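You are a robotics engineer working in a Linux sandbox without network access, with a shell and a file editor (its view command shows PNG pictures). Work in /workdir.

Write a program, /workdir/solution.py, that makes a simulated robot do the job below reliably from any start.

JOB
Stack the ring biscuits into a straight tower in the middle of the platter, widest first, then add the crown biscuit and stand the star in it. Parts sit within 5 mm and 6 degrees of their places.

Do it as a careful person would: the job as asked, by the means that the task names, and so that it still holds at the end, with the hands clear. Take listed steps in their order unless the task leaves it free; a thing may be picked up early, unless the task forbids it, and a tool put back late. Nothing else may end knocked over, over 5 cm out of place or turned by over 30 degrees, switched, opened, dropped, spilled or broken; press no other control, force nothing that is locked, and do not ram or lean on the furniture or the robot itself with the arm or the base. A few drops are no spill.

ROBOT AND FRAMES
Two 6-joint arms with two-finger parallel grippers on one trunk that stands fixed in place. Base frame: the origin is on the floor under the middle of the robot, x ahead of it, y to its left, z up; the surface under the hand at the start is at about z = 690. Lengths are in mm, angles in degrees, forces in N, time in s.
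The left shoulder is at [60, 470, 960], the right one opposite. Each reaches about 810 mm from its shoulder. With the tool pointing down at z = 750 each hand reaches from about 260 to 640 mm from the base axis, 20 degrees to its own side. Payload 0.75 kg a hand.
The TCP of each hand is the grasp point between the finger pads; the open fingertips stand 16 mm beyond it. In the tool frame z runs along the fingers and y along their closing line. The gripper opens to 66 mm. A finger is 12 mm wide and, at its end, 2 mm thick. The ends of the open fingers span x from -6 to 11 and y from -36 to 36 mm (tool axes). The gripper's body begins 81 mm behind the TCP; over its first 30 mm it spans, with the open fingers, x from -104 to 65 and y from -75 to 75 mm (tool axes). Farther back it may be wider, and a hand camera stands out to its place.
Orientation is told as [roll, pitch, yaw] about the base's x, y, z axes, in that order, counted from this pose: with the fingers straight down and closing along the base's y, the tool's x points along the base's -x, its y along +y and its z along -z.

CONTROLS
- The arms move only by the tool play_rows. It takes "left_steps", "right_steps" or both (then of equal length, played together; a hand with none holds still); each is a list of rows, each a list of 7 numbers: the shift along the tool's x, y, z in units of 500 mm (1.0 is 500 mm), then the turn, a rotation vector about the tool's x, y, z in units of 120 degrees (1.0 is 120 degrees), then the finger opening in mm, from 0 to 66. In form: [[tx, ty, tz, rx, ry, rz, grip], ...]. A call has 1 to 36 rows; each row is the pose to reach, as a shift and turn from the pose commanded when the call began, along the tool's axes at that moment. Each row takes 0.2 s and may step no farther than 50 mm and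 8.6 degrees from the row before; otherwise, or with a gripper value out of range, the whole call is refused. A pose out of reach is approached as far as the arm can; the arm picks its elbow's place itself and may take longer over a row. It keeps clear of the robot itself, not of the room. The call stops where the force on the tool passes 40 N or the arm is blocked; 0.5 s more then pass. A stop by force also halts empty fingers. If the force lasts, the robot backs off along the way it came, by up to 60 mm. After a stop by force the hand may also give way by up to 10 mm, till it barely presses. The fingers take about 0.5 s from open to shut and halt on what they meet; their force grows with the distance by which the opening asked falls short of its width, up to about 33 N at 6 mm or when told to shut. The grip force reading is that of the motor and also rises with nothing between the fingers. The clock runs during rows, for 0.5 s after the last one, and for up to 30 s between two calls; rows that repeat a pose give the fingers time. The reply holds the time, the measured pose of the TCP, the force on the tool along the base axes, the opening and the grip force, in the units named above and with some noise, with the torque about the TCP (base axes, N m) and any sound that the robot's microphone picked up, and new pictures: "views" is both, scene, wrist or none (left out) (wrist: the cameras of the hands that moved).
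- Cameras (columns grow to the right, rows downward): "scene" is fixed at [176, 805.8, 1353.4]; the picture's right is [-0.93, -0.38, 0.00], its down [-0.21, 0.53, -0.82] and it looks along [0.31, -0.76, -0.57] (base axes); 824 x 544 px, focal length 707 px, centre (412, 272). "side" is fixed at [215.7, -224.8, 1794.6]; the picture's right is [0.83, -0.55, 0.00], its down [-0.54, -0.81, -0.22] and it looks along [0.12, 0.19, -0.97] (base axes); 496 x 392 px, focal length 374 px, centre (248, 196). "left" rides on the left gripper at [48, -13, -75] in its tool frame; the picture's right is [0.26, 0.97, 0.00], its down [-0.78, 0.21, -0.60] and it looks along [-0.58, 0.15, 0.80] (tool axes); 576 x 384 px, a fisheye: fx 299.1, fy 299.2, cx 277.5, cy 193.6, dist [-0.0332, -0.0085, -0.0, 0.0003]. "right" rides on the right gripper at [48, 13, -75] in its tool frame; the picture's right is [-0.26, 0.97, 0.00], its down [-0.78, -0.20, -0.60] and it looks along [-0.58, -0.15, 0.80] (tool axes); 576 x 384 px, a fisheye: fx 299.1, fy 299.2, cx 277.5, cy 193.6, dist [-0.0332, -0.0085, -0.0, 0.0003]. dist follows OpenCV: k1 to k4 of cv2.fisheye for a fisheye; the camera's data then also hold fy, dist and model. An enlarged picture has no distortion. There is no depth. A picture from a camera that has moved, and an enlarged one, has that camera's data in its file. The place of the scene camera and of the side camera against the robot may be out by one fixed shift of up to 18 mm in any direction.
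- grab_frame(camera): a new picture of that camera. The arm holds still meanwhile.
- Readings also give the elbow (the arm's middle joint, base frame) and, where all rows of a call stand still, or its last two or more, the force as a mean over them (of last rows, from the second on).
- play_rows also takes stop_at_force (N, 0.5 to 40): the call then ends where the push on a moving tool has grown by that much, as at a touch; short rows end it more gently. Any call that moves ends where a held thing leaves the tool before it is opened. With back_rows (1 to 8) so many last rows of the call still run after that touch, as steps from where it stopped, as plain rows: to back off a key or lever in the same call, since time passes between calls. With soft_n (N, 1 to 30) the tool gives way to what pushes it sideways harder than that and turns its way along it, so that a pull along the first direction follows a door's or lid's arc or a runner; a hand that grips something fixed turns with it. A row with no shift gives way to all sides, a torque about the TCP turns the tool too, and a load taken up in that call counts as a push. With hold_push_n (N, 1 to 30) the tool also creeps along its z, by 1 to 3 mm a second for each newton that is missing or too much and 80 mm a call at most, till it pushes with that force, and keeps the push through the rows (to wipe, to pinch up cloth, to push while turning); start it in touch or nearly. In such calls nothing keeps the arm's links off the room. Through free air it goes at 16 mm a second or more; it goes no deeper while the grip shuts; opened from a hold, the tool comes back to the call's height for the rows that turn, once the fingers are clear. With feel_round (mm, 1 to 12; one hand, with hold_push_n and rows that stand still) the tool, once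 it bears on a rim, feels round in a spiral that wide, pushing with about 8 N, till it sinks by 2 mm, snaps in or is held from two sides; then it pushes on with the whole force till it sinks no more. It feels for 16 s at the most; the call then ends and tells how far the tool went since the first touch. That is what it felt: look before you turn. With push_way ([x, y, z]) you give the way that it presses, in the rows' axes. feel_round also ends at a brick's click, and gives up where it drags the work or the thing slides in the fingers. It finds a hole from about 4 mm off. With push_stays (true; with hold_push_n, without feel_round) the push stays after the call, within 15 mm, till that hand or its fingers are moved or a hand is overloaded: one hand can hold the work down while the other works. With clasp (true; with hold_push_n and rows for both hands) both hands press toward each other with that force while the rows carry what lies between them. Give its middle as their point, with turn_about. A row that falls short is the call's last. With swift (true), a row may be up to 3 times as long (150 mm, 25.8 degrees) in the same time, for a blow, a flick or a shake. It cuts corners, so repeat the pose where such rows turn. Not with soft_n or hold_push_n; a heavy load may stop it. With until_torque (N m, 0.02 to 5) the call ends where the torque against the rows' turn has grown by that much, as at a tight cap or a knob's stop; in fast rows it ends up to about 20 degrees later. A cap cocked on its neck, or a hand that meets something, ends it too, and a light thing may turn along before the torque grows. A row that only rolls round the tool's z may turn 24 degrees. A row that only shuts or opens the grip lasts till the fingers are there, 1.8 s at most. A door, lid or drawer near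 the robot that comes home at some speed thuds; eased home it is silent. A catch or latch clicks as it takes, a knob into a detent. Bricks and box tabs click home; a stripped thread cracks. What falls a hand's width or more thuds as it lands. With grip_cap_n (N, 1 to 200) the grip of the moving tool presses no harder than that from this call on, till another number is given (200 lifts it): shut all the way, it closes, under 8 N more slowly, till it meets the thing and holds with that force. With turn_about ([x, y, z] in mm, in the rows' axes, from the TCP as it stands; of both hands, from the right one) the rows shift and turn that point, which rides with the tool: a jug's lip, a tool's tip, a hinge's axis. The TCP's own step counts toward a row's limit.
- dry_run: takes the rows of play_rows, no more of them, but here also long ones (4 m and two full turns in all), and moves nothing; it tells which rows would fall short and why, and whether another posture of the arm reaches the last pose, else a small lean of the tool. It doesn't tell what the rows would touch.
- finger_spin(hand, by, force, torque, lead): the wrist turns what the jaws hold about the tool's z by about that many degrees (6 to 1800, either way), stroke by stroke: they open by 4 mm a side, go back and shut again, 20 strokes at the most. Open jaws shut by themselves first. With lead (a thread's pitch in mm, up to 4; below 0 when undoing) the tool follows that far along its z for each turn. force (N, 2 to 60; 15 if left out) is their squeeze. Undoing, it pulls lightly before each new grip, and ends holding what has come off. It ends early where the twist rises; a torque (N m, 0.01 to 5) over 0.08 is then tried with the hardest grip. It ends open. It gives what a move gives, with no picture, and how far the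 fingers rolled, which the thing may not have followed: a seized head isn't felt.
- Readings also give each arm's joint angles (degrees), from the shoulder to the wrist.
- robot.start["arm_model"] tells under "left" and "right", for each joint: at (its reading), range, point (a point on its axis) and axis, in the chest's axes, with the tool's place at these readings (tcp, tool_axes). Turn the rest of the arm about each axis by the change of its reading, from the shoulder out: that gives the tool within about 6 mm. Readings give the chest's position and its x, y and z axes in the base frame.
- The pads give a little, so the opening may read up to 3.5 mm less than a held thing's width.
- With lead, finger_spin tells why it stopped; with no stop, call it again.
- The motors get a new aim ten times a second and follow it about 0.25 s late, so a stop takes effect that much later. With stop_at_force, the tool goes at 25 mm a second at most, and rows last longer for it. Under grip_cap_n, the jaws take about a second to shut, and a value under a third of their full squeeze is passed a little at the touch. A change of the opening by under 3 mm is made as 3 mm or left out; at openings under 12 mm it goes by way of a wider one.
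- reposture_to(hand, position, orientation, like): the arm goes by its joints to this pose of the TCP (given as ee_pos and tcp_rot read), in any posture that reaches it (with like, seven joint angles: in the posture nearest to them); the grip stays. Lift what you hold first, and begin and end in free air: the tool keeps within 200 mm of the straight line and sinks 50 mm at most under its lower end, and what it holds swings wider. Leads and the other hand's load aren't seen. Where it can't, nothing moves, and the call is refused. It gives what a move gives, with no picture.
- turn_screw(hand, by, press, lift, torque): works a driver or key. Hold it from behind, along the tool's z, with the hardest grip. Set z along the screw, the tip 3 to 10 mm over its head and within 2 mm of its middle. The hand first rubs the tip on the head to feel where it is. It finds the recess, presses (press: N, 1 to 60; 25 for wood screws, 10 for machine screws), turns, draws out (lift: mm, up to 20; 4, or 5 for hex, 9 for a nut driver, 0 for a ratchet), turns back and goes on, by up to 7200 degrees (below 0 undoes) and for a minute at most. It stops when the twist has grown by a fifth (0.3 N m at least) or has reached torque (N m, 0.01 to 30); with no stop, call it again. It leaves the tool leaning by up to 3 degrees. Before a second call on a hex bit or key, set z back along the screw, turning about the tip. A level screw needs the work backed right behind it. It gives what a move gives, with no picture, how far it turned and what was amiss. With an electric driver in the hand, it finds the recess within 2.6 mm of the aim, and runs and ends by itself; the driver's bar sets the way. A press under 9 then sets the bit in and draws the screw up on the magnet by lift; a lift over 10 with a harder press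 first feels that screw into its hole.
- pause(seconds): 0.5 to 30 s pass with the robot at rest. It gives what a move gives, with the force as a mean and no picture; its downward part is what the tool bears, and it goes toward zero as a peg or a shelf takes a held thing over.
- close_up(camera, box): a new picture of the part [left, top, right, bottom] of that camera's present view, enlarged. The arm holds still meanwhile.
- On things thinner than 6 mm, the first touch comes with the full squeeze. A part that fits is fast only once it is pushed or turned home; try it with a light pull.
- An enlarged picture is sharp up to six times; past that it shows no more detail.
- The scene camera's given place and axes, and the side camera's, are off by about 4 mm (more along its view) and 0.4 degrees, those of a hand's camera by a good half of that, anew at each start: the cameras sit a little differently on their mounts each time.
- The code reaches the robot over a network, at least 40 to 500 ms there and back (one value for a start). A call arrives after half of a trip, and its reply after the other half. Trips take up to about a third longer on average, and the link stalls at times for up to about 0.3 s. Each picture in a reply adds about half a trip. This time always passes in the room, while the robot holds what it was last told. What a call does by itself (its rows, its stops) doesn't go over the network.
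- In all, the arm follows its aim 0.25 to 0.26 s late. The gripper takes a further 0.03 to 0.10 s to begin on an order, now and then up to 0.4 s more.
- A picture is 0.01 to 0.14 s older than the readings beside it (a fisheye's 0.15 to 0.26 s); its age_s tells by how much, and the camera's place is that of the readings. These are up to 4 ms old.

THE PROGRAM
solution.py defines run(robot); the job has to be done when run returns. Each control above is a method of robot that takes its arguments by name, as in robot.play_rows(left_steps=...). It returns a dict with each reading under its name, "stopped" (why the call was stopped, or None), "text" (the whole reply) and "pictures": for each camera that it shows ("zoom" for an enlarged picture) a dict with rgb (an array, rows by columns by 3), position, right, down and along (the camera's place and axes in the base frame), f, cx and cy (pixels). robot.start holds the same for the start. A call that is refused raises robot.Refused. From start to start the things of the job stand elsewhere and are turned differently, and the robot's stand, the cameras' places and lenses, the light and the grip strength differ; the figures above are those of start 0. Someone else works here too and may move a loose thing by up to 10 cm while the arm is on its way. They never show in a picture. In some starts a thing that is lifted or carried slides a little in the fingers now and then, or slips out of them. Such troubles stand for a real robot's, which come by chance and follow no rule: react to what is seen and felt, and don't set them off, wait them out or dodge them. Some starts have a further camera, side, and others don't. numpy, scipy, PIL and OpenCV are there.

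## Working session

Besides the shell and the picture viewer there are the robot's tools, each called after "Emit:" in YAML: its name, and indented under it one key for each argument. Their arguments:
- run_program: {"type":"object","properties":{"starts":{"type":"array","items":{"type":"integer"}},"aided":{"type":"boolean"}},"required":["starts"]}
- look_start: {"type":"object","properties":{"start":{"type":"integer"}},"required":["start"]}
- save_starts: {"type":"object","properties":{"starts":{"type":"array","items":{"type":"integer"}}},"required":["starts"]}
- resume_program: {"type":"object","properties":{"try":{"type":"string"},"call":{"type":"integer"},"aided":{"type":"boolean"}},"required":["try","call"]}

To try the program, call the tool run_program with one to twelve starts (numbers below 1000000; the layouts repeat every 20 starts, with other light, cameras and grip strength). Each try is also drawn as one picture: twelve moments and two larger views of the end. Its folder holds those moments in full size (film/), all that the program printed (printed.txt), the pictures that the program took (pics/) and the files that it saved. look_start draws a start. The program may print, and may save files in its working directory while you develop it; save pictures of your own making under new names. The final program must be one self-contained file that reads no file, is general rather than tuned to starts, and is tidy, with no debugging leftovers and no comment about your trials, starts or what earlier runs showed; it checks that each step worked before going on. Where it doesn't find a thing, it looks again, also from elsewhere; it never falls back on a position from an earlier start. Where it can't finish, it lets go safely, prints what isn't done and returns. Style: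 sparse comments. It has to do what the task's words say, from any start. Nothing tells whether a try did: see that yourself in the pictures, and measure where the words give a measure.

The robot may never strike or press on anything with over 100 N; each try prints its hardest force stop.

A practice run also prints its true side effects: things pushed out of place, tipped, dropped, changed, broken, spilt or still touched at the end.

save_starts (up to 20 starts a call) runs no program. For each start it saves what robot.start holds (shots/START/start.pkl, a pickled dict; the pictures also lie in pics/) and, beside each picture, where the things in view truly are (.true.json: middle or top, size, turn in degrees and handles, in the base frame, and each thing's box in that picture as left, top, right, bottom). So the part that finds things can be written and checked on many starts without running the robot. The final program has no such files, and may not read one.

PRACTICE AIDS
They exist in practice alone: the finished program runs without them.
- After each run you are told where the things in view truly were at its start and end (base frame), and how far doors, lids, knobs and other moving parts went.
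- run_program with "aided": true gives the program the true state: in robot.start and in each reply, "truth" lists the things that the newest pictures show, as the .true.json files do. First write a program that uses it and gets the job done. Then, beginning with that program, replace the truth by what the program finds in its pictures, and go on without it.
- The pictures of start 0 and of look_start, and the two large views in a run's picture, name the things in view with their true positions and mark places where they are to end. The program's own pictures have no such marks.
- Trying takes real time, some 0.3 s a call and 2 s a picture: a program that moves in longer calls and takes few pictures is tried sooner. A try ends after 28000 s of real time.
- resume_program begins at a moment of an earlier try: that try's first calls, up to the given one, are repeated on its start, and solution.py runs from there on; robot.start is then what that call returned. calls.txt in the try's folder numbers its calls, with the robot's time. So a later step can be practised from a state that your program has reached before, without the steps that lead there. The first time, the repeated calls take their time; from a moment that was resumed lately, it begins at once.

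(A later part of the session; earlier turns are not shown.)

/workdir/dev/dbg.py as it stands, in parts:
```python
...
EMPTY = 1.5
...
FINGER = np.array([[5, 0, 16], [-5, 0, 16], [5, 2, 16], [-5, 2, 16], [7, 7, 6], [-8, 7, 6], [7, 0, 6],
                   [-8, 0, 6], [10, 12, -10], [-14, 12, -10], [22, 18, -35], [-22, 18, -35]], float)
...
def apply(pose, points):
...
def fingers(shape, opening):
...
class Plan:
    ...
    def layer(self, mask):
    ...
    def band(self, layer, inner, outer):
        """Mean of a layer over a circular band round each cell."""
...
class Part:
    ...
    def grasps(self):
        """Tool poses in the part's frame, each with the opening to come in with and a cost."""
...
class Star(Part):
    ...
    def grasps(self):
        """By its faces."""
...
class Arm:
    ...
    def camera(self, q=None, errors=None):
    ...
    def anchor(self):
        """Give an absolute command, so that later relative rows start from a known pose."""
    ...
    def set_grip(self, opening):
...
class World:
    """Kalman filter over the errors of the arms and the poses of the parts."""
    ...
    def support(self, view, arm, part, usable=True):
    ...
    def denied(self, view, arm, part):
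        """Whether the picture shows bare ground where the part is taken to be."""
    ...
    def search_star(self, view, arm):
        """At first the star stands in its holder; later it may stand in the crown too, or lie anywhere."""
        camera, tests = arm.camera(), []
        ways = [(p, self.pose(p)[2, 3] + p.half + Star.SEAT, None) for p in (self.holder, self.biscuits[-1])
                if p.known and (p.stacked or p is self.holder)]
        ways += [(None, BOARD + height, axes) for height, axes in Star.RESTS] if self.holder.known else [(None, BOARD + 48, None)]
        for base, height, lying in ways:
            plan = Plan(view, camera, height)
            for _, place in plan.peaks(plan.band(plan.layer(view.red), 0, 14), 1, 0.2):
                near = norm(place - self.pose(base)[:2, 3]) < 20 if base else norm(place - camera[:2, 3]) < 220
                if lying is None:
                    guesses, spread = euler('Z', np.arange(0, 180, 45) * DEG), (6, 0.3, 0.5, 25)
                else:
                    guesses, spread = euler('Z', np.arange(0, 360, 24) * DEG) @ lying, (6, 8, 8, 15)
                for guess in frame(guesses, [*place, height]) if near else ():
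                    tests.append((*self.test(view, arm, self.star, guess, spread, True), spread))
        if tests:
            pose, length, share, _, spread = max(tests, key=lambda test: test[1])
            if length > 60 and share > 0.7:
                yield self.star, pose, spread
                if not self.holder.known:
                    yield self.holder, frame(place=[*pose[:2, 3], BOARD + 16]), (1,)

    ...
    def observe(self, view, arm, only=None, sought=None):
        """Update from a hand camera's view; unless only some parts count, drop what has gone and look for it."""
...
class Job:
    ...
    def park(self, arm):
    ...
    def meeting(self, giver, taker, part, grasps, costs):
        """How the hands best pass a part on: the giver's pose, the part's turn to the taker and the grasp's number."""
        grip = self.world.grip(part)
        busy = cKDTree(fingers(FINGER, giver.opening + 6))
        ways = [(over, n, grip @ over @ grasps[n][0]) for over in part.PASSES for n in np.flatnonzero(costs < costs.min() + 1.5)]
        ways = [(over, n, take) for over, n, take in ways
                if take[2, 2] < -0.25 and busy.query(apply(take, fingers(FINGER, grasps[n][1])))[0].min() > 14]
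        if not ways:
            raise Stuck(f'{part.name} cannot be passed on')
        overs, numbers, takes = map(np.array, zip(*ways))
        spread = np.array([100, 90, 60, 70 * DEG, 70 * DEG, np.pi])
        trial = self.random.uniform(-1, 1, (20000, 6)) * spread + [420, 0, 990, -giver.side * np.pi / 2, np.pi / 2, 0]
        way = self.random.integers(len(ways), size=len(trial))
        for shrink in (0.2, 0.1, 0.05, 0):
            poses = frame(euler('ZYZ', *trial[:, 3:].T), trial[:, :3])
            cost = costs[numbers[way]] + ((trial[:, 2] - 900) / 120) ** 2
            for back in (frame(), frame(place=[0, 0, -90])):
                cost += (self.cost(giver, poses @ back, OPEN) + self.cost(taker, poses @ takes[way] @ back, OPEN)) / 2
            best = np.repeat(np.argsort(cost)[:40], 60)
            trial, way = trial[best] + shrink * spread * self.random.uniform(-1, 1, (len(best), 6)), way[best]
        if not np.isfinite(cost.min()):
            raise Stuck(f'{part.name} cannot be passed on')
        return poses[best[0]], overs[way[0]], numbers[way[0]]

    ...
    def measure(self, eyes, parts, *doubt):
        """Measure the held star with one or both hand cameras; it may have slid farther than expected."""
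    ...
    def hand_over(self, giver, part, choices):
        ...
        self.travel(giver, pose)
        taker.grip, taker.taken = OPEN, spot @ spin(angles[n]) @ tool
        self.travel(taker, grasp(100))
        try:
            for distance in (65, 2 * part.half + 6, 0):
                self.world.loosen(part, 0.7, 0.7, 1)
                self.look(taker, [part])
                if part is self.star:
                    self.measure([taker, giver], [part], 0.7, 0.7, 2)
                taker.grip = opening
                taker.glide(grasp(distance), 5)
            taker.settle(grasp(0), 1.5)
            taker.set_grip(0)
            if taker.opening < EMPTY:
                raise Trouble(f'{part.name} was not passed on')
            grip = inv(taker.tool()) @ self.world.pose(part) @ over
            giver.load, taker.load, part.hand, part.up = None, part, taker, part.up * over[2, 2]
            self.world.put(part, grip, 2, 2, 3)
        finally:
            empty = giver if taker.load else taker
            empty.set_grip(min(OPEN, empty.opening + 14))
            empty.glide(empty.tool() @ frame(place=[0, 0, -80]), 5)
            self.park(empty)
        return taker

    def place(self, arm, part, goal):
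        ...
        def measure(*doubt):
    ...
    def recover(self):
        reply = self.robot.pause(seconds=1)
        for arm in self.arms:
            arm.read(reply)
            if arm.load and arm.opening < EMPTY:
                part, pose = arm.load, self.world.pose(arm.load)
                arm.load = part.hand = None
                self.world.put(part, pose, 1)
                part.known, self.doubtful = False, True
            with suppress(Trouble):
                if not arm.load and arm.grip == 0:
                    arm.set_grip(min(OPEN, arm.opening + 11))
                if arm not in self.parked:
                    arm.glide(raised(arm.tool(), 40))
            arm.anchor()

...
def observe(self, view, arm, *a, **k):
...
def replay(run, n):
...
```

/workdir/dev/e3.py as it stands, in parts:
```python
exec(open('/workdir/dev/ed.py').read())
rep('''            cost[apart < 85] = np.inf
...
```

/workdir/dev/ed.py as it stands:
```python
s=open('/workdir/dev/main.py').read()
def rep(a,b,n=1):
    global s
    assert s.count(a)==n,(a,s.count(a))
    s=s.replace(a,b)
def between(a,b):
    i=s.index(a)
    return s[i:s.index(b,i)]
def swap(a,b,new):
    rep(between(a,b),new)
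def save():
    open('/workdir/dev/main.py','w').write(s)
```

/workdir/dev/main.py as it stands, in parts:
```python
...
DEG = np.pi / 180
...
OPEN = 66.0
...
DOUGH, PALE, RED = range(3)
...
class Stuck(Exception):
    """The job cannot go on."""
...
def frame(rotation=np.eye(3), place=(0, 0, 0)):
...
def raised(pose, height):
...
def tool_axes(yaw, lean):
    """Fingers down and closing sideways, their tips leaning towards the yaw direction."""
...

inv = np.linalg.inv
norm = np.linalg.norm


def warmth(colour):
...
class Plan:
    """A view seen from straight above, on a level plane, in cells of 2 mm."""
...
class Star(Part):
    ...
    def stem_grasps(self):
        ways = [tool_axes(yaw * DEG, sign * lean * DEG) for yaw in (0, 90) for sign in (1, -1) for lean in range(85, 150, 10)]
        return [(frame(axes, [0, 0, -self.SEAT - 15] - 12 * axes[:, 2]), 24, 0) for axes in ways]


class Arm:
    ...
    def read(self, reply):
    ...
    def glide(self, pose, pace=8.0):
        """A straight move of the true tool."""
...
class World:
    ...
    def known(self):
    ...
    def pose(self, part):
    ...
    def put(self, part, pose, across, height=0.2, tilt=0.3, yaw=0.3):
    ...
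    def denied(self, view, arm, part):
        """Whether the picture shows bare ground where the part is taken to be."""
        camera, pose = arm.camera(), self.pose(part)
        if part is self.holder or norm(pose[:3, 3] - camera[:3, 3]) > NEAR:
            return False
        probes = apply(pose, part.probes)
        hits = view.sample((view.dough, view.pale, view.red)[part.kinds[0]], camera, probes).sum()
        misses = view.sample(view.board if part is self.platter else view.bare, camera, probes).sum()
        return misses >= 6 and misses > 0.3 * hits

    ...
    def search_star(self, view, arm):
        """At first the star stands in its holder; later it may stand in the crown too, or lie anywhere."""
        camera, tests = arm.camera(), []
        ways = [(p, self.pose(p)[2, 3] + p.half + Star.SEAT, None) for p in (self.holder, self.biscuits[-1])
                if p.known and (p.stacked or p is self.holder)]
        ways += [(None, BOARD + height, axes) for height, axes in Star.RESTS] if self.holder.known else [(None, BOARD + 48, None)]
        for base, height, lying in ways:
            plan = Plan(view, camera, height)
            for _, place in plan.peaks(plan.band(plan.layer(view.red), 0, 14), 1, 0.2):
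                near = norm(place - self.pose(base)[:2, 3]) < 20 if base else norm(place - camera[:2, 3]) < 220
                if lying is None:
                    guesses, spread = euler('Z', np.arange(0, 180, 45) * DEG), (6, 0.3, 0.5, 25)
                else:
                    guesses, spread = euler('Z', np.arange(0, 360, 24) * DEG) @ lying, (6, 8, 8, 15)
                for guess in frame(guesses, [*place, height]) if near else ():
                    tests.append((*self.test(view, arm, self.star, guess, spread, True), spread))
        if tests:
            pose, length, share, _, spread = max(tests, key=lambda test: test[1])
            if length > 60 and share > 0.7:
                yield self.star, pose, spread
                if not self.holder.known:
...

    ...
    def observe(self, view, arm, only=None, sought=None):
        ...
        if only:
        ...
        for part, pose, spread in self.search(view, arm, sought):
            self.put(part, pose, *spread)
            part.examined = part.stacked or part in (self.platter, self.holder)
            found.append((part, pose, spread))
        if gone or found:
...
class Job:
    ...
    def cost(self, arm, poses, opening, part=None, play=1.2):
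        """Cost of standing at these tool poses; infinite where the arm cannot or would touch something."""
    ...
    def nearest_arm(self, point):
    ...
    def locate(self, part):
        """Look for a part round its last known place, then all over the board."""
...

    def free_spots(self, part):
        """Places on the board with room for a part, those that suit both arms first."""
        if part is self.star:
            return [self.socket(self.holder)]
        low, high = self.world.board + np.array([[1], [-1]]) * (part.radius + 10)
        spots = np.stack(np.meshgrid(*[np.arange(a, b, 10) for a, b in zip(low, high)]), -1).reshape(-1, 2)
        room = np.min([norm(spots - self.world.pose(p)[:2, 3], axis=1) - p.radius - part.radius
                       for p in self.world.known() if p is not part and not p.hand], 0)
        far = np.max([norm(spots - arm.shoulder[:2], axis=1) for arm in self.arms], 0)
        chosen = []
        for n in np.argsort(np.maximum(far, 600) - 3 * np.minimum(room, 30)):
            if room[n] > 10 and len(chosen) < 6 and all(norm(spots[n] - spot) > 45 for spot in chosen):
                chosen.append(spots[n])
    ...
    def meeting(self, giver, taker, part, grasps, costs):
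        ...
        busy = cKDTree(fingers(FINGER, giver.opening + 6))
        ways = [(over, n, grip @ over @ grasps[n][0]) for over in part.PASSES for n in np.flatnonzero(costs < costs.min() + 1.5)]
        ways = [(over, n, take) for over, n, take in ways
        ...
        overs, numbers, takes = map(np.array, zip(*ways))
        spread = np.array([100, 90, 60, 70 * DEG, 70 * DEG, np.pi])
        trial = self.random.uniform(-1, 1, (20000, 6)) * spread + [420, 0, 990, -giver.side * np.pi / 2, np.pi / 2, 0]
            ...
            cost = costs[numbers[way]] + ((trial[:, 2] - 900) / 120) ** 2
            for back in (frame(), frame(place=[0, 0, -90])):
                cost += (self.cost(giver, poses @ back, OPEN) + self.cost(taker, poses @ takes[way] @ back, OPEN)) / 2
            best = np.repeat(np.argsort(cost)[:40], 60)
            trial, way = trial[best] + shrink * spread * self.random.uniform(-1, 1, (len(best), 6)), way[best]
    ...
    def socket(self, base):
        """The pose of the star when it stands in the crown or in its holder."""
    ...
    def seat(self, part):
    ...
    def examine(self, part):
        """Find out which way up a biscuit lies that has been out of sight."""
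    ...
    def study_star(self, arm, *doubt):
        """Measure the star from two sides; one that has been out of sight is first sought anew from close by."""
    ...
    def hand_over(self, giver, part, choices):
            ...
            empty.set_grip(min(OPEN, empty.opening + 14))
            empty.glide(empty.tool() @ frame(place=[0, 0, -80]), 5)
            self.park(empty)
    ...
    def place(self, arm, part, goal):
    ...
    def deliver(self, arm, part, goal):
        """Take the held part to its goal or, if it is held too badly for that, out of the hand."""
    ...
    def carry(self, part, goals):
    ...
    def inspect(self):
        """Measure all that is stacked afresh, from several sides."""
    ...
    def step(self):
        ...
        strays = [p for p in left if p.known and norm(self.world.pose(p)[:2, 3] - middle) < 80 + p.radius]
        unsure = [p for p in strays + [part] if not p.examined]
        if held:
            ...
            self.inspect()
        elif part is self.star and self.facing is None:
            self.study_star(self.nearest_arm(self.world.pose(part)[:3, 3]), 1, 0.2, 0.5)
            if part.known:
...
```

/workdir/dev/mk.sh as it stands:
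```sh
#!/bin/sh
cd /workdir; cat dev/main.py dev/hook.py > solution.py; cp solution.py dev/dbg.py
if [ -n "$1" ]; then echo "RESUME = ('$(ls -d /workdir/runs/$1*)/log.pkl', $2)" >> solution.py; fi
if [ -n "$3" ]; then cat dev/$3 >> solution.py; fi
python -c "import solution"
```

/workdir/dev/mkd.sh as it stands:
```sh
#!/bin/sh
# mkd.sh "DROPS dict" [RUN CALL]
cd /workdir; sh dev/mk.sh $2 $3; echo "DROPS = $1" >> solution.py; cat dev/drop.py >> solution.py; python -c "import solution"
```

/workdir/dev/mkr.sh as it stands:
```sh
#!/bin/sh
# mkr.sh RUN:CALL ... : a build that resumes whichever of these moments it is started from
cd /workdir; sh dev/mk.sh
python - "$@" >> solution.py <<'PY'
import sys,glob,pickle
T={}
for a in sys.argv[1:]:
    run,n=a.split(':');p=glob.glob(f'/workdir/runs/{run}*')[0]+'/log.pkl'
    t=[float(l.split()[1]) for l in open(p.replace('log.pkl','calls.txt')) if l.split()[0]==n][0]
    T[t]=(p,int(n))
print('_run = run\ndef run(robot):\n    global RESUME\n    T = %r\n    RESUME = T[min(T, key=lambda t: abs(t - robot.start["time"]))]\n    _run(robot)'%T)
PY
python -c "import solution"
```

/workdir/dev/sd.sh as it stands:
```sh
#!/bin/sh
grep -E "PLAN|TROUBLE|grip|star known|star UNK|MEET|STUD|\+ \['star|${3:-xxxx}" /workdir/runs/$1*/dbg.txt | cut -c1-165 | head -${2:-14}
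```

```bash
cd /workdir/dev; python - <<'EOF'
exec(open('/workdir/dev/ed.py').read())
rep("""        ways = [tool_axes(yaw * DEG, sign * lean * DEG) for yaw in (0, 90) for sign in (1, -1) for lean in range(85, 150, 10)]
""","""        ways = [tool_axes(yaw * DEG, sign * lean * DEG) for yaw, least in ((0, 85), (90, 115))
                for lean in range(least, 150, 10) for sign in (1, -1)]
""")
rep("view.board if part is self.platter else view.bare","view.board if PALE in part.kinds else view.bare")
rep("if length > 60 and share > 0.7:","if length > 48 and share > 0.7:")
rep("""            self.put(part, pose, *spread)
            part.examined = part.stacked or part in (self.platter, self.holder)
""","""            if part is self.star or not part.stacked and norm((pose - self.pose(part))[:3, 3]) > 25:
                part.examined = False
            self.put(part, pose, *spread)
""")
rep("""    def free_spots(self, part):
        \"\"\"Places on the board with room for a part, those that suit both arms first.\"\"\"
        if part is self.star:
            return [self.socket(self.holder)]
        low, high = self.world.board + np.array([[1], [-1]]) * (part.radius + 10)
        spots = np.stack(np.meshgrid(*[np.arange(a, b, 10) for a, b in zip(low, high)]), -1).reshape(-1, 2)
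        room = np.min([norm(spots - self.world.pose(p)[:2, 3], axis=1) - p.radius - part.radius
                       for p in self.world.known() if p is not part and not p.hand], 0)
""","""    def room(self, part, spots):
        \"\"\"How far a part at these spots would be from the other parts and from the edges of the board.\"\"\"
        gaps = [norm(spots - self.world.pose(p)[:2, 3], axis=-1) - p.radius
                for p in self.world.known() if p is not part and not p.hand]
        edges = np.minimum(spots - self.world.board[0], self.world.board[1] - spots).min(-1)
        return np.min([edges, *gaps], 0) - part.radius

    def free_spots(self, part):
        \"\"\"Places on the board with room for a part, those that suit both arms first.\"\"\"
        if part is self.star:
            return [self.socket(self.holder)]
        spots = Plan.GRID[::5, ::5].reshape(-1, 2)
        spots = spots[self.room(part, spots) > 10]
        room = self.room(part, spots)
""")
rep("if room[n] > 10 and len(chosen) < 6 and all(","if len(chosen) < 6 and all(")
swap("        unsure = [p for p in strays","        elif part is self.star and self.facing is None:","""        place = self.world.pose(part)[:3, 3]
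        if held:
            self.deliver(held[0].hand, held[0], self.seat(part) if part.hand else self.free_spots(held[0])[0])
        elif not part.known:
            self.locate(part)
        elif strays and strays != [part]:
            top = max(strays, key=lambda p: self.world.pose(p)[2, 3])
            self.carry(top, self.free_spots(top))
        elif part is self.star and not part.examined:
            self.study_star(self.nearest_arm(place), 3, 3, 5)
        elif not part.examined and self.room(part, place[:2]) > 1:
            self.examine(part)
        elif not part.examined:
            self.carry(part, self.free_spots(part))
        elif self.doubtful and not strays:
            self.inspect()
""")
rep("self.study_star(self.nearest_arm(self.world.pose(part)[:3, 3]), 1, 0.2, 0.5)","self.study_star(self.nearest_arm(place), 1, 0.2, 0.5)")
save()
EOF
sed -n '/    def step/,/    def build/p' main.py; cd ..; sh dev/mkr.sh 026_start23:415 026_start25:463 026_start28:490 026_start31:509 026_start36:557
```

```text
    def step(self):
        """Do what comes next; tells whether all is done."""
        if not self.surveyed:
            self.survey()
        if not self.platter.known:
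            self.locate(self.platter)
        left = self.unfinished()
        if not left:
            if self.square():
                return False
            self.inspect()
            return not self.unfinished()
        part, middle = left[0], self.world.pose(self.platter)[:2, 3]
        held = [p for p in left if p.hand]
        strays = [p for p in left if p.known and norm(self.world.pose(p)[:2, 3] - middle) < 80 + p.radius]
        place = self.world.pose(part)[:3, 3]
        if held:
            self.deliver(held[0].hand, held[0], self.seat(part) if part.hand else self.free_spots(held[0])[0])
        elif not part.known:
            self.locate(part)
        elif strays and strays != [part]:
            top = max(strays, key=lambda p: self.world.pose(p)[2, 3])
            self.carry(top, self.free_spots(top))
        elif part is self.star and not part.examined:
            self.study_star(self.nearest_arm(place), 3, 3, 5)
        elif not part.examined and self.room(part, place[:2]) > 1:
            self.examine(part)
        elif not part.examined:
            self.carry(part, self.free_spots(part))
        elif self.doubtful and not strays:
            self.inspect()
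        elif part is self.star and self.facing is None:
            self.study_star(self.nearest_arm(place), 1, 0.2, 0.5)
            if part.known:
                self.facing = euler('Z', np.arctan2(*self.world.pose(part)[1::-1, 0]))
        else:
            part.tries += 1
            self.carry(part, [self.seat(part)])
        return False

    def build(self):
```

Emit:
resume_program:
  try: "026_start31"
  call: 509
  aided: true

```text
start 31: the program ran to its end; ended at 1280 s after 59 calls; force stops 0; side effects: none; picture: runs/031_start31/film.png
truly, at the start (base frame, mm): ring biscuit middle [509.0, 280.0, 708.0], turned -90.0 degrees; ring biscuit middle [364.0, -110.0, 708.0], turned -50.0 degrees; ring biscuit middle [524.0, -100.0, 708.0], turned -10.0 degrees; ring biscuit middle [374.0, 425.0, 708.0], turned 30.0 degrees; ring biscuit middle [519.0, -245.0, 708.0], turned 70.0 degrees; ring biscuit middle [606.0, 438.0, 707.0], turned -177.0 degrees; ring biscuit middle [359.0, 285.0, 708.0], turned 150.0 degrees; ring biscuit middle [304.0, 55.0, 708.0], turned -170.0 degrees; ring biscuit middle [309.0, 170.0, 708.0], turned -130.0 degrees; ring biscuit middle [299.0, -220.0, 708.0], turned -90.0 degrees; ring biscuit middle [274.0, 360.0, 708.0], turned -50.0 degrees; crown biscuit middle [274.0, -35.0, 711.0], turned -90.0 degrees; sugar star middle [379.0, -280.0, 737.0], turned -90.0 degrees; long blue board middle [409.0, 90.0, 712.0], turned -90.0 degrees; cake platter middle [459.0, 90.0, 708.0], turned -90.0 degrees
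truly, at the end (base frame, mm): ring biscuit middle [460.0, 89.0, 720.0], turned -111.0 degrees; ring biscuit middle [459.0, 89.0, 733.0], turned -130.0 degrees; ring biscuit middle [458.0, 89.0, 746.0], turned -39.0 degrees; ring biscuit middle [460.0, 89.0, 759.0], turned -31.0 degrees; ring biscuit middle [460.0, 89.0, 772.0], turned 178.0 degrees; ring biscuit middle [459.0, 90.0, 785.0], turned 123.0 degrees; ring biscuit middle [460.0, 90.0, 798.0], turned 167.0 degrees; ring biscuit middle [461.0, 90.0, 811.0], turned -146.0 degrees; ring biscuit middle [459.0, 89.0, 824.0], turned -103.0 degrees; ring biscuit middle [461.0, 87.0, 837.0], turned 38.0 degrees; ring biscuit middle [460.0, 88.0, 850.0], turned -159.0 degrees; crown biscuit middle [457.0, 90.0, 865.0], turned 22.0 degrees; sugar star middle [361.0, -102.0, 710.0], turned 75.0 degrees; floured tray middle [514.0, -562.0, 707.0], turned -93.0 degrees
[554  1241s] TROUBLE the left arm stopped: stopped in row 1 (left hand): the held thing left the tool; the commanded pose is now the measured one
Stopped: star cannot be passed on. Not in place: star
[568  1280s] END cpu 14
```

Emit:
resume_program:
  try: "026_start36"
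  call: 557
  aided: true

```text
start 36: the program ran to its end; ended at 1706 s after 282 calls; force stops 0; side effects: none; picture: runs/032_start36/film.png
truly, at the start (base frame, mm): ring biscuit middle [609.0, 230.0, 708.0], turned -90.0 degrees; ring biscuit middle [464.0, -160.0, 708.0], turned -50.0 degrees; ring biscuit middle [624.0, -150.0, 708.0], turned -10.0 degrees; ring biscuit middle [474.0, 375.0, 708.0], turned 30.0 degrees; ring biscuit middle [619.0, -295.0, 708.0], turned 70.0 degrees; ring biscuit middle [641.0, 398.0, 708.0], turned -171.0 degrees; ring biscuit middle [459.0, 235.0, 708.0], turned 150.0 degrees; ring biscuit middle [404.0, 5.0, 708.0], turned -170.0 degrees; ring biscuit middle [409.0, 120.0, 708.0], turned -130.0 degrees; ring biscuit middle [399.0, -270.0, 708.0], turned -90.0 degrees; ring biscuit middle [374.0, 310.0, 708.0], turned -50.0 degrees; crown biscuit middle [374.0, -85.0, 711.0], turned -90.0 degrees; sugar star middle [479.0, -330.0, 737.0], turned -90.0 degrees; long blue board middle [509.0, 40.0, 712.0], turned -90.0 degrees; cake platter middle [559.0, 40.0, 708.0], turned -90.0 degrees
truly, at the end (base frame, mm): ring biscuit middle [558.0, 40.0, 720.0], turned -69.0 degrees; ring biscuit middle [559.0, 39.0, 733.0], turned -129.0 degrees; ring biscuit middle [560.0, 40.0, 746.0], turned 38.0 degrees; ring biscuit middle [559.0, 39.0, 759.0], turned 68.0 degrees; ring biscuit middle [558.0, 40.0, 772.0], turned 151.0 degrees; ring biscuit middle [559.0, 40.0, 785.0], turned 120.0 degrees; ring biscuit middle [558.0, 40.0, 798.0], turned -160.0 degrees; ring biscuit middle [558.0, 41.0, 811.0], turned 172.0 degrees; ring biscuit middle [558.0, 40.0, 824.0], turned -89.0 degrees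; ring biscuit middle [560.0, 39.0, 837.0], turned 32.0 degrees; ring biscuit middle [559.0, 39.0, 850.0], turned 31.0 degrees; crown biscuit middle [559.0, 38.0, 865.0], turned -18.0 degrees; sugar star middle [574.0, -155.0, 727.0], turned 163.0 degrees; floured tray middle [608.0, -612.0, 707.0], turned -90.0 degrees
Stopped: too many tries. Not in place: star
[839  1706s] END cpu 139
```

```bash
cd /workdir; cp dev/main.py dev/main_v8.py; sh dev/sd.sh 031 34 "peer|glide left|settle left" | tail -24; sh dev/sd.sh 032 8 peer
```

```text
[518  1154s] STUDIED True [ -8.3  98.7 -13.5]
[518  1154s]     star known [ 366.5 -112.3  708.3] tilt 97.7 ('true', [360.0, -104.0, 710.0], 98, [696.0, 724.0])
[527  1178s] PLAN star 3.7 right lean 0 aside -11 open 24 spin 180 to [455.7  82.8 892.3]
[537  1203s]   grip right 0 4.9 13.6
[538  1208s]     star known [ 365.1 -112.9  758.3] tilt 98.0 ('true', [358.0, -104.0, 760.0], 98, [746.0, 774.0])
[539  1208s]   peer right [24.3 70.2 77.8] rel [ -90.3 -194.9 -108.8] [ 54.6 -15.6] yaw -105 true [([358.0, -104.0, 760.0], 98, 76.0), ([457.0, 90.0, 865.0], 180, 22
[539  1208s] MEET star [388.3  55.1 946.2] [ 25.8  62.9 -73.3] lean 20 right [55.2 30.4 77.5 18.6 28.1 11.5] [-25.5  42.5  72.7 -68.5  88.8  10.6]
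[543  1222s]   peer left [35.6 75.9 55.6] rel [-38.7  -1.7  77.9] [45.6 32.6] yaw -50 true [([410.0, 81.0, 946.0], 77, 132.0), ([457.0, 90.0, 865.0], 180, 22.0)]
[544  1222s]   peer right [12.1 39.6 27.8] rel [-38.8  -1.5  77.9] [45.4 32.8] yaw -49 true [([410.0, 81.0, 946.0], 77, 132.0), ([457.0, 90.0, 865.0], 180, 22.0)]
[545  1227s]   glide left [ 1.6  0.2  0.9 -0.3 -0.1 -0. ] [ 9.5 -2.9 -1.5]
[547  1227s]   peer left [21.5 63.1 50. ] rel [-38.9  -2.3  79. ] [45.4 32.7] yaw -49 true [([410.0, 81.0, 947.0], 77, 132.0), ([457.0, 90.0, 865.0], 180, 22.0)]
[548  1227s]   peer right [10.4 39.1 22.2] rel [-39.3  -2.3  78.7] [45.3 33. ] yaw -49 true [([410.0, 81.0, 948.0], 77, 132.0), ([457.0, 90.0, 865.0], 180, 22.0)]
[549  1232s]   glide left [ 1.1  1.5  0.2  0.  -0.1 -0.1] [ 9.1 -2.4 -0.9]
[551  1232s]   peer left [25.8 68.2 44.4] rel [-38.8  -3.1  79.3] [45.4 32.7] yaw -49 true [([410.0, 81.0, 949.0], 77, 132.0), ([457.0, 90.0, 865.0], 180, 22.0)]
[552  1232s]   peer right [ 9.2 42.  16.7] rel [-39.2  -3.2  78.9] [45.4 32.7] yaw -49 true [([411.0, 81.0, 949.0], 77, 132.0), ([457.0, 90.0, 865.0], 180, 22.0)]
[553  1238s]   glide left [ 1.   0.4 -0.6  0.3 -0.   0.3] [ 8.  -3.3 -2.1]
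[553  1238s]   settle left [ 1.   0.4 -0.6  0.3 -0.   0.3] [ 8.  -3.3 -2.1]
[554  1241s] TROUBLE the left arm stopped: stopped in row 1 (left hand): the held thing left the tool; the commanded pose is now the measured one
[555  1243s]   grip left 21 20.6 0.1
[556  1248s]   glide left [-0.5 -0.6 -2.4 -0.1  0.1 -0.2] [-8.6  2.3  0.5]
[562  1259s]   peer right [12.8 53.9 33.3] rel [-38.2  -3.4 116.8] [44.9 33.8] yaw -49 true [([411.0, 80.0, 981.0], 78, 131.0), ([457.0, 90.0, 865.0], 180, 22.0)]
[563  1259s]   peer right [17.2 47.5 66.7] rel [-46.2  -8.6 118.5] [43.9 28.6] yaw -49 true [([411.0, 80.0, 982.0], 78, 131.0), ([457.0, 90.0, 865.0], 180, 22.0)]
[566  1271s]   grip right 16 15.7 0.0
[568  1280s]     star UNKNOWN [ 359.4 -105.9  715.6] tilt 86.4 ('true', [361.0, -102.0, 710.0], 98, [696.0, 724.0])
[562  1179s]   look right cam [-0.  -0.1 -0.1  0.   0.  -0. ] + ['star'] - [] [] 2.0s
[565  1185s]   peer right [62.  82.7 61.1] rel [  23.8 -194.8 -147.8] [32.4 -9.6] yaw 163 true [([574.0, -155.0, 727.0], 144, 163.0), ([559.0, 38.0, 865.0], 0, -18.0
[565  1185s] STUDIED False [-59.    0.2 -80.7]
[565  1185s]     star UNKNOWN [ 583.8 -155.7  717.1] tilt 143.8 ('true', [574.0, -155.0, 727.0], 144, [691.0, 764.0])
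[569  1193s]   look right cam [ 0.   0.  -0.1 -0.  -0.  -0. ] + ['star'] - [] [] 1.8s
[572  1198s]   peer right [60.8 80.6 61.1] rel [  23.  -194.7 -147.5] [32.4 -9.5] yaw 163 true [([574.0, -155.0, 727.0], 144, 163.0), ([559.0, 38.0, 865.0], 0, -18.0
[572  1198s] STUDIED False [-58.9   0.3 -80.8]
[572  1198s]     star UNKNOWN [ 583.  -155.6  717.4] tilt 143.9 ('true', [574.0, -155.0, 727.0], 144, [691.0, 764.0])
```

```bash
cd /workdir/dev; cat > s1.py <<'EOF'
from dbg import *
import dbg
job,arm,view=replay('032',565)
W=job.world;star=job.star
W.observe(view,arm,[star])
print(W.support(view,arm,star),W.denied(view,arm,star))
star.known=False
t=World.test
def test(self,*a):
    r=t(self,*a);out.append((r[1],r[2],r[0][2,2]));return r
out=[];World.test=test
print(list(W.search_star(view,arm)));print(len(out),sorted(out)[-6:])
c=arm.camera()
for h in (707,717):
    plan=Plan(view,c,h);print(plan.band(plan.layer(view.red),0,14).max())
EOF
python s1.py | cut -c1-400
```

```text
[565     0s]   look right cam [-0.  0. -0.  0.  0. -0.] + [] - [] [('star', array([-0.2, -0.5,  1.8]))] 
(np.float64(61.95397632772437), np.float64(0.8274516464536664), 0.6111111111111112) False
[]
15 [(np.float64(30.855362021674598), np.float64(0.3985489273871929), np.float64(-0.26917093457083296)), (np.float64(33.36645506177404), np.float64(0.40688412707590194), np.float64(-0.029945298460825536)), (np.float64(33.38811185714823), np.float64(0.43233599441419907), np.float64(-0.23326883170337723)), (np.float64(38.572102313042656), np.float64(0.48169591548345275), np.float64(-0.060509130529617
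0.21298239
0.16614671
```

```bash
cd /workdir/dev; python - <<'EOF'
exec(open('/workdir/dev/ed.py').read())
rep("plan.band(plan.layer(view.red), 0, 14), 1, 0.2)","plan.band(plan.layer(view.red), 0, 16), 1, 0.08)")
rep("""        if part is self.star:
            self.measure([giver], [part], 1.5, 1.5, 8)
""","")
rep("self.measure([taker, giver], [part], 0.7, 0.7, 2)","self.measure([taker], [part], 1, 1, 3)")
rep("""            taker.set_grip(0)
            if taker.opening < EMPTY:
""","""            with suppress(Trouble):
                taker.set_grip(0)
            if not EMPTY < taker.opening < opening - 4:
""")
rep("""            self.park(empty)
        return taker""","""            self.park(empty)
        taker.anchor()
        return taker""")
rep("if take[2, 2] < -0.25 and busy.query(apply(take, fingers(FINGER, grasps[n][1])))[0].min() > 14]","if take[2, 2] < 0 and busy.query(apply(take, fingers(FINGER, grasps[n][1])))[0].min() > 12]")
rep("cost = costs[numbers[way]] + ((trial","cost = costs[numbers[way]] + 2 * takes[way, 2, 2] + ((trial")
save()
EOF
cd ..; sh dev/mkr.sh 026_start23:415 026_start25:463 026_start28:490 026_start31:509 026_start36:557; python dev/mm.py 031:542 031:543 031:547 031:551 031:552 031:562
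```

```text
(no output)
```

View /workdir/dev/m.png

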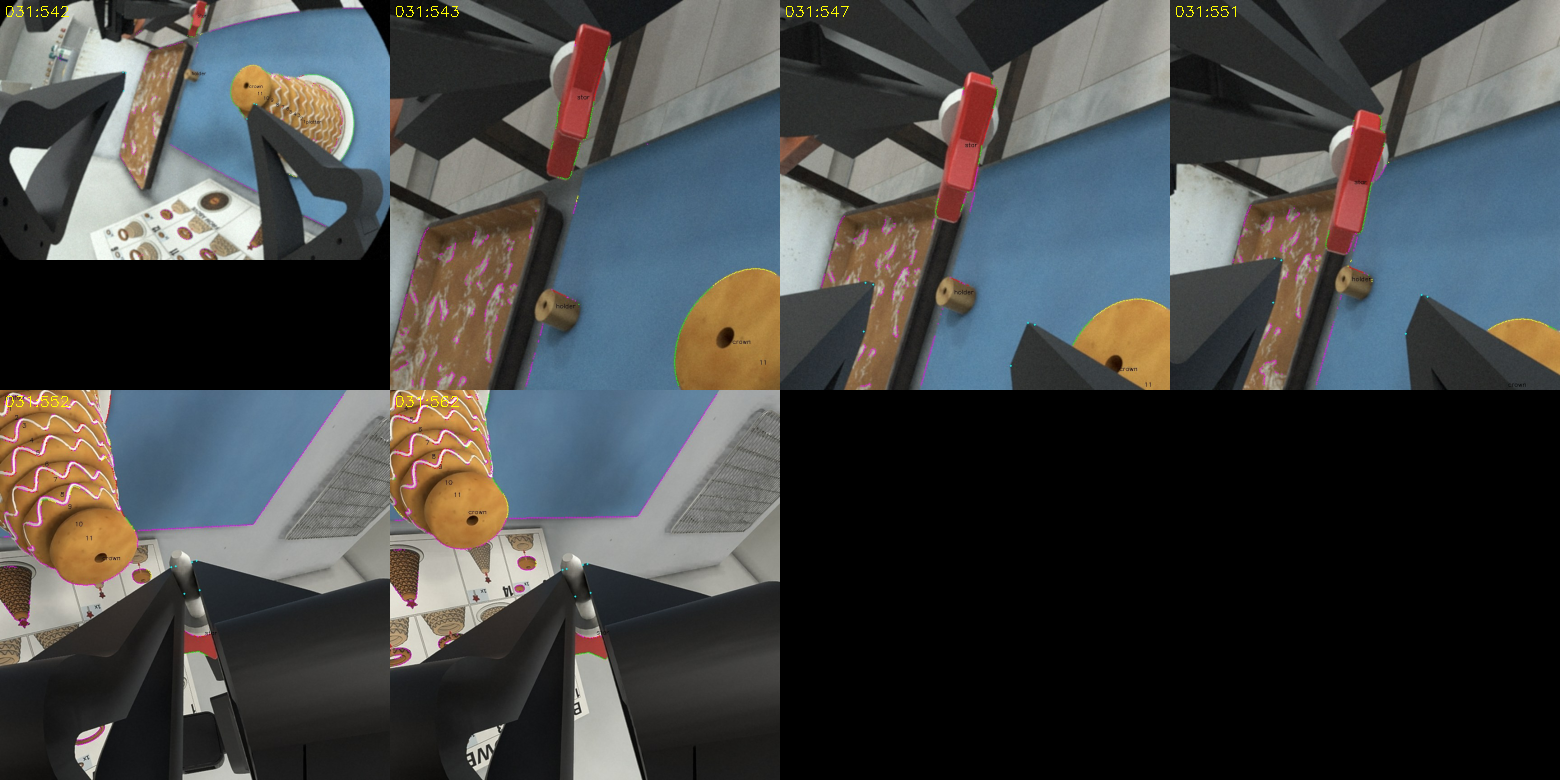

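Emit:
resume_program:
  try: "026_start31"
  call: 509
  aided: true

```text
start 31: the program ran to its end; ended at 1411 s after 123 calls; force stops 0; side effects: none; picture: runs/033_start31/film.png
truly, at the start (base frame, mm): ring biscuit middle [509.0, 280.0, 708.0], turned -90.0 degrees; ring biscuit middle [364.0, -110.0, 708.0], turned -50.0 degrees; ring biscuit middle [524.0, -100.0, 708.0], turned -10.0 degrees; ring biscuit middle [374.0, 425.0, 708.0], turned 30.0 degrees; ring biscuit middle [519.0, -245.0, 708.0], turned 70.0 degrees; ring biscuit middle [606.0, 438.0, 707.0], turned -177.0 degrees; ring biscuit middle [359.0, 285.0, 708.0], turned 150.0 degrees; ring biscuit middle [304.0, 55.0, 708.0], turned -170.0 degrees; ring biscuit middle [309.0, 170.0, 708.0], turned -130.0 degrees; ring biscuit middle [299.0, -220.0, 708.0], turned -90.0 degrees; ring biscuit middle [274.0, 360.0, 708.0], turned -50.0 degrees; crown biscuit middle [274.0, -35.0, 711.0], turned -90.0 degrees; sugar star middle [379.0, -280.0, 737.0], turned -90.0 degrees; long blue board middle [409.0, 90.0, 712.0], turned -90.0 degrees; cake platter middle [459.0, 90.0, 708.0], turned -90.0 degrees
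truly, at the end (base frame, mm): ring biscuit middle [460.0, 89.0, 720.0], turned -111.0 degrees; ring biscuit middle [459.0, 89.0, 733.0], turned -130.0 degrees; ring biscuit middle [458.0, 89.0, 746.0], turned -39.0 degrees; ring biscuit middle [460.0, 89.0, 759.0], turned -31.0 degrees; ring biscuit middle [460.0, 89.0, 772.0], turned 178.0 degrees; ring biscuit middle [459.0, 90.0, 785.0], turned 123.0 degrees; ring biscuit middle [460.0, 90.0, 798.0], turned 167.0 degrees; ring biscuit middle [461.0, 90.0, 811.0], turned -146.0 degrees; ring biscuit middle [459.0, 89.0, 824.0], turned -103.0 degrees; ring biscuit middle [461.0, 87.0, 837.0], turned 38.0 degrees; ring biscuit middle [460.0, 88.0, 850.0], turned -159.0 degrees; crown biscuit middle [458.0, 92.0, 865.0], turned 24.0 degrees; sugar star middle [458.0, 92.0, 878.0], turned 90.0 degrees; floured tray middle [514.0, -562.0, 707.0], turned -93.0 degrees
[632  1411s] END cpu 28
```

Emit:
resume_program:
  try: "026_start36"
  call: 557
  aided: true

```text
start 36: the program ran to its end; ended at 1386 s after 99 calls; force stops 0; side effects: none; picture: runs/034_start36/film.png
truly, at the start (base frame, mm): ring biscuit middle [609.0, 230.0, 708.0], turned -90.0 degrees; ring biscuit middle [464.0, -160.0, 708.0], turned -50.0 degrees; ring biscuit middle [624.0, -150.0, 708.0], turned -10.0 degrees; ring biscuit middle [474.0, 375.0, 708.0], turned 30.0 degrees; ring biscuit middle [619.0, -295.0, 708.0], turned 70.0 degrees; ring biscuit middle [641.0, 398.0, 708.0], turned -171.0 degrees; ring biscuit middle [459.0, 235.0, 708.0], turned 150.0 degrees; ring biscuit middle [404.0, 5.0, 708.0], turned -170.0 degrees; ring biscuit middle [409.0, 120.0, 708.0], turned -130.0 degrees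; ring biscuit middle [399.0, -270.0, 708.0], turned -90.0 degrees; ring biscuit middle [374.0, 310.0, 708.0], turned -50.0 degrees; crown biscuit middle [374.0, -85.0, 711.0], turned -90.0 degrees; sugar star middle [479.0, -330.0, 737.0], turned -90.0 degrees; long blue board middle [509.0, 40.0, 712.0], turned -90.0 degrees; cake platter middle [559.0, 40.0, 708.0], turned -90.0 degrees
truly, at the end (base frame, mm): ring biscuit middle [558.0, 40.0, 720.0], turned -69.0 degrees; ring biscuit middle [559.0, 39.0, 733.0], turned -129.0 degrees; ring biscuit middle [560.0, 40.0, 746.0], turned 38.0 degrees; ring biscuit middle [559.0, 39.0, 759.0], turned 68.0 degrees; ring biscuit middle [558.0, 40.0, 772.0], turned 151.0 degrees; ring biscuit middle [559.0, 40.0, 785.0], turned 120.0 degrees; ring biscuit middle [558.0, 40.0, 798.0], turned -160.0 degrees; ring biscuit middle [558.0, 41.0, 811.0], turned 172.0 degrees; ring biscuit middle [558.0, 40.0, 824.0], turned -89.0 degrees; ring biscuit middle [560.0, 39.0, 837.0], turned 32.0 degrees; ring biscuit middle [559.0, 39.0, 850.0], turned 31.0 degrees; crown biscuit middle [558.0, 41.0, 865.0], turned -17.0 degrees; sugar star middle [558.0, 41.0, 878.0], turned -90.0 degrees; floured tray middle [608.0, -612.0, 707.0], turned -90.0 degrees
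[591  1257s] TROUBLE the left arm fell short
[656  1386s] END cpu 23
```

```bash
cd /workdir; grep -B9 -A16 "fell short" runs/034*/dbg.txt | grep -v "  look" | cut -c1-175; grep -E "MEET|PASSED|reply|PLACED|STUDIED|INSP" runs/033*/dbg.txt | cut -c1-175; python - <<'EOF'
import pickle,glob
L=pickle.load(open(glob.glob('/workdir/runs/034*')[0]+'/log.pkl','rb'))
for n in range(589,593):
    name,kw,r=L['calls'][n-557-1]
    print(n,name,r.get('left_joint angles'),r.get('right_joint angles'),r.get('left_wrist_force'),len(kw.get('left_steps',[])))
EOF
```

```text
[580  1224s]   settle right [-0.8  0.2  0.5 -0.2  0.   0.1] [-3.5 -1.4  3.1]
[581  1228s]   glide right [ 1.1 -2.9 -1.  -0.4  0.4 -0.4] [-3.  -2.3  3.1]
[587  1235s]   settle right [-0.6 -0.7 -1.3 -3.2  2.9 -1.8] [ 2.8  1.5 -4.3]
[588  1238s]   grip right 0 4.8 12.9
[589  1242s]   glide right [-0.7 -1.9 -3.  -0.5  0.3 -0.3] [ 4.   1.7 -4.5]
[589  1242s] PICKED star
[589  1242s]     star known [ 581.9 -157.9  764.4] tilt 144.2 ('true', [571.0, -155.0, 776.0], 146, [740.0, 812.0])
[589  1242s] MEET star [482.2  50.9 934.1] [ 35.9  66.3 -65.6] lean 60 right [48.6 40.8 64.8 19.4 29.8 28.5] [-23.8  49.1  59.7 -64.6  74.9 -24.4]
[590  1252s]   travel right [482.2  50.9 934.1] [ 0.8  0.  -1.7 -0.2  0.  -0.1]
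[591  1257s] TROUBLE the left arm fell short
[593  1261s]   glide left [ 0.3 -0.2 12.3 -0.4 -1.4 -0.1] [ 7.3 -2.6 -0.8]
[595  1265s]   glide right [ 0.4  0.4  0.4 -0.2 -0.1  0.1] [ 0.2  0.3 -2.9]
[596  1266s] MEET star [381.7  72.5 944.1] [ 29.3  66.2 -69. ] lean 50 right [57.8 32.3 76.8 12.7 27.5 46.3] [-24.8  39.8  82.7 -70.8  83.4 -16.7]
[597  1272s]   travel right [381.7  72.5 944.1] [ 1.8 -0.3  0.2  0.1 -0.3  0.2]
[598  1274s]   travel left [501.5 147.3 899. ] [-0.3 -0.4 -0.8 -0.1  0.1  0.1]
[600  1274s]   peer left [  0. 100.   0.] rel [-147.4   55.8   61.9] [48.2 25.3] yaw -81 true [([398.0, 88.0, 930.0], 110, -85.0), ([559.0, 38.0, 865.0], 0, -18.0)]
[601  1278s]   glide left [-0.4  0.6 -1.3  0.3  0.2  0.2] [ 9.3 -2.7 -3.1]
[603  1278s]   peer left [14.7 97.8 38.9] rel [-148.3   56.2   61.8] [48.  25.2] yaw -83 true [([398.0, 88.0, 931.0], 110, -85.0), ([559.0, 38.0, 865.0], 0, -18.0)]
[604  1282s]   glide left [-0.8  1.   0.9 -0.1  0.2  0.1] [ 1.2 -0.6 -2.8]
[606  1282s]   peer left [29.6 82.4 50. ] rel [-149.    55.5   61.8] [48.  25.5] yaw -82 true [([397.0, 88.0, 931.0], 110, -85.0), ([559.0, 38.0, 865.0], 0, -18.0)]
[518  1155s] STUDIED True [ -8.4  98.7 -13.4]
[527  1178s] INSPECTED
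[535  1204s] MEET star [380.7  57.9 947.3] [ 26.2  62.5 -73.6] lean 20 right [56.2 29.9 77.9 16.6 27.8 15.3] [-25.7  42.4  73.5 -68.7  89.9   9.9]
[551  1247s] PASSED star 1.0
[581  1304s] STUDIED True [  0.5   2.3 100. ]
[581  1304s] PLACED star
[622  1381s] STUDIED True [  0.9   2.4 100. ]
[622  1381s] PLACED star
[631  1405s] INSPECTED
589 play_rows [4.2, -10.4, 0.0, 117.0, -0.9, 73.1, 6.3] [29.7, 40.7, 0.0, 98.3, 129.6, 14.3, -8.0] [1.7, 0.2, 0.3] 0
590 play_rows [4.1, -10.4, 0.0, 117.0, -0.9, 73.1, 6.3] [48.6, 41.0, 0.0, 64.5, 19.0, 30.0, 28.8] [1.3, -0.9, 0.7] 0
591 play_rows [16.6, 67.7, 0.0, 27.9, 62.0, 86.9, 33.0] [48.6, 41.1, 0.0, 64.4, 19.0, 30.0, 28.8] [-12.6, 4.1, 1.3] 19
592 pause [16.6, 67.7, 0.0, 27.8, 62.0, 86.9, 33.0] [48.7, 41.1, 0.0, 64.4, 19.0, 30.0, 28.8] [-11.2, 3.0, 0.7] 0
```

```bash
cd /workdir/dev; python - <<'EOF'
exec(open('/workdir/dev/ed.py').read())
swap("        ways = [(over, n, grip @ over","        spread = np.array([100, 90, 60","""        ways = []
        for n in np.flatnonzero(costs < costs.min() + 1.5):
            tool, opening, _ = grasps[n]
            for over in part.PASSES:
                take = grip @ over @ tool
                if take[2, 2] < 0 and busy.query(apply(take, fingers(FINGER, opening)))[0].min() > 12:
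                    ways.append((over, n, take, grip @ over @ raised(tool, 100)))
        if not ways:
            raise Stuck(f'{part.name} cannot be passed on')
        overs, numbers, takes, waits = map(np.array, zip(*ways))
""")
rep("""            for back in (frame(), frame(place=[0, 0, -90])):
                cost += (self.cost(giver, poses @ back, OPEN) + self.cost(taker, poses @ takes[way] @ back, OPEN)) / 2
""","""            for arm, offset in ((giver, frame()), (giver, BACK_OFF), (taker, takes[way]), (taker, waits[way])):
                cost += self.cost(arm, poses @ offset, OPEN) / 2
""")
rep("empty.glide(empty.tool() @ frame(place=[0, 0, -80]), 5)","empty.glide(empty.tool() @ BACK_OFF, 5)")
rep("""inv = np.linalg.inv
norm = np.linalg.norm
""","""inv = np.linalg.inv
norm = np.linalg.norm
BACK_OFF = frame(place=[0, 0, -80])
""")
save()
EOF
cp main.py main_v8.py; cd ..; sh dev/mkd.sh "{'ring 8':[0.9],'ring 11':[0.6],'crown':[0.88],'star':[0.75]}"
```

```text
(no output)
```

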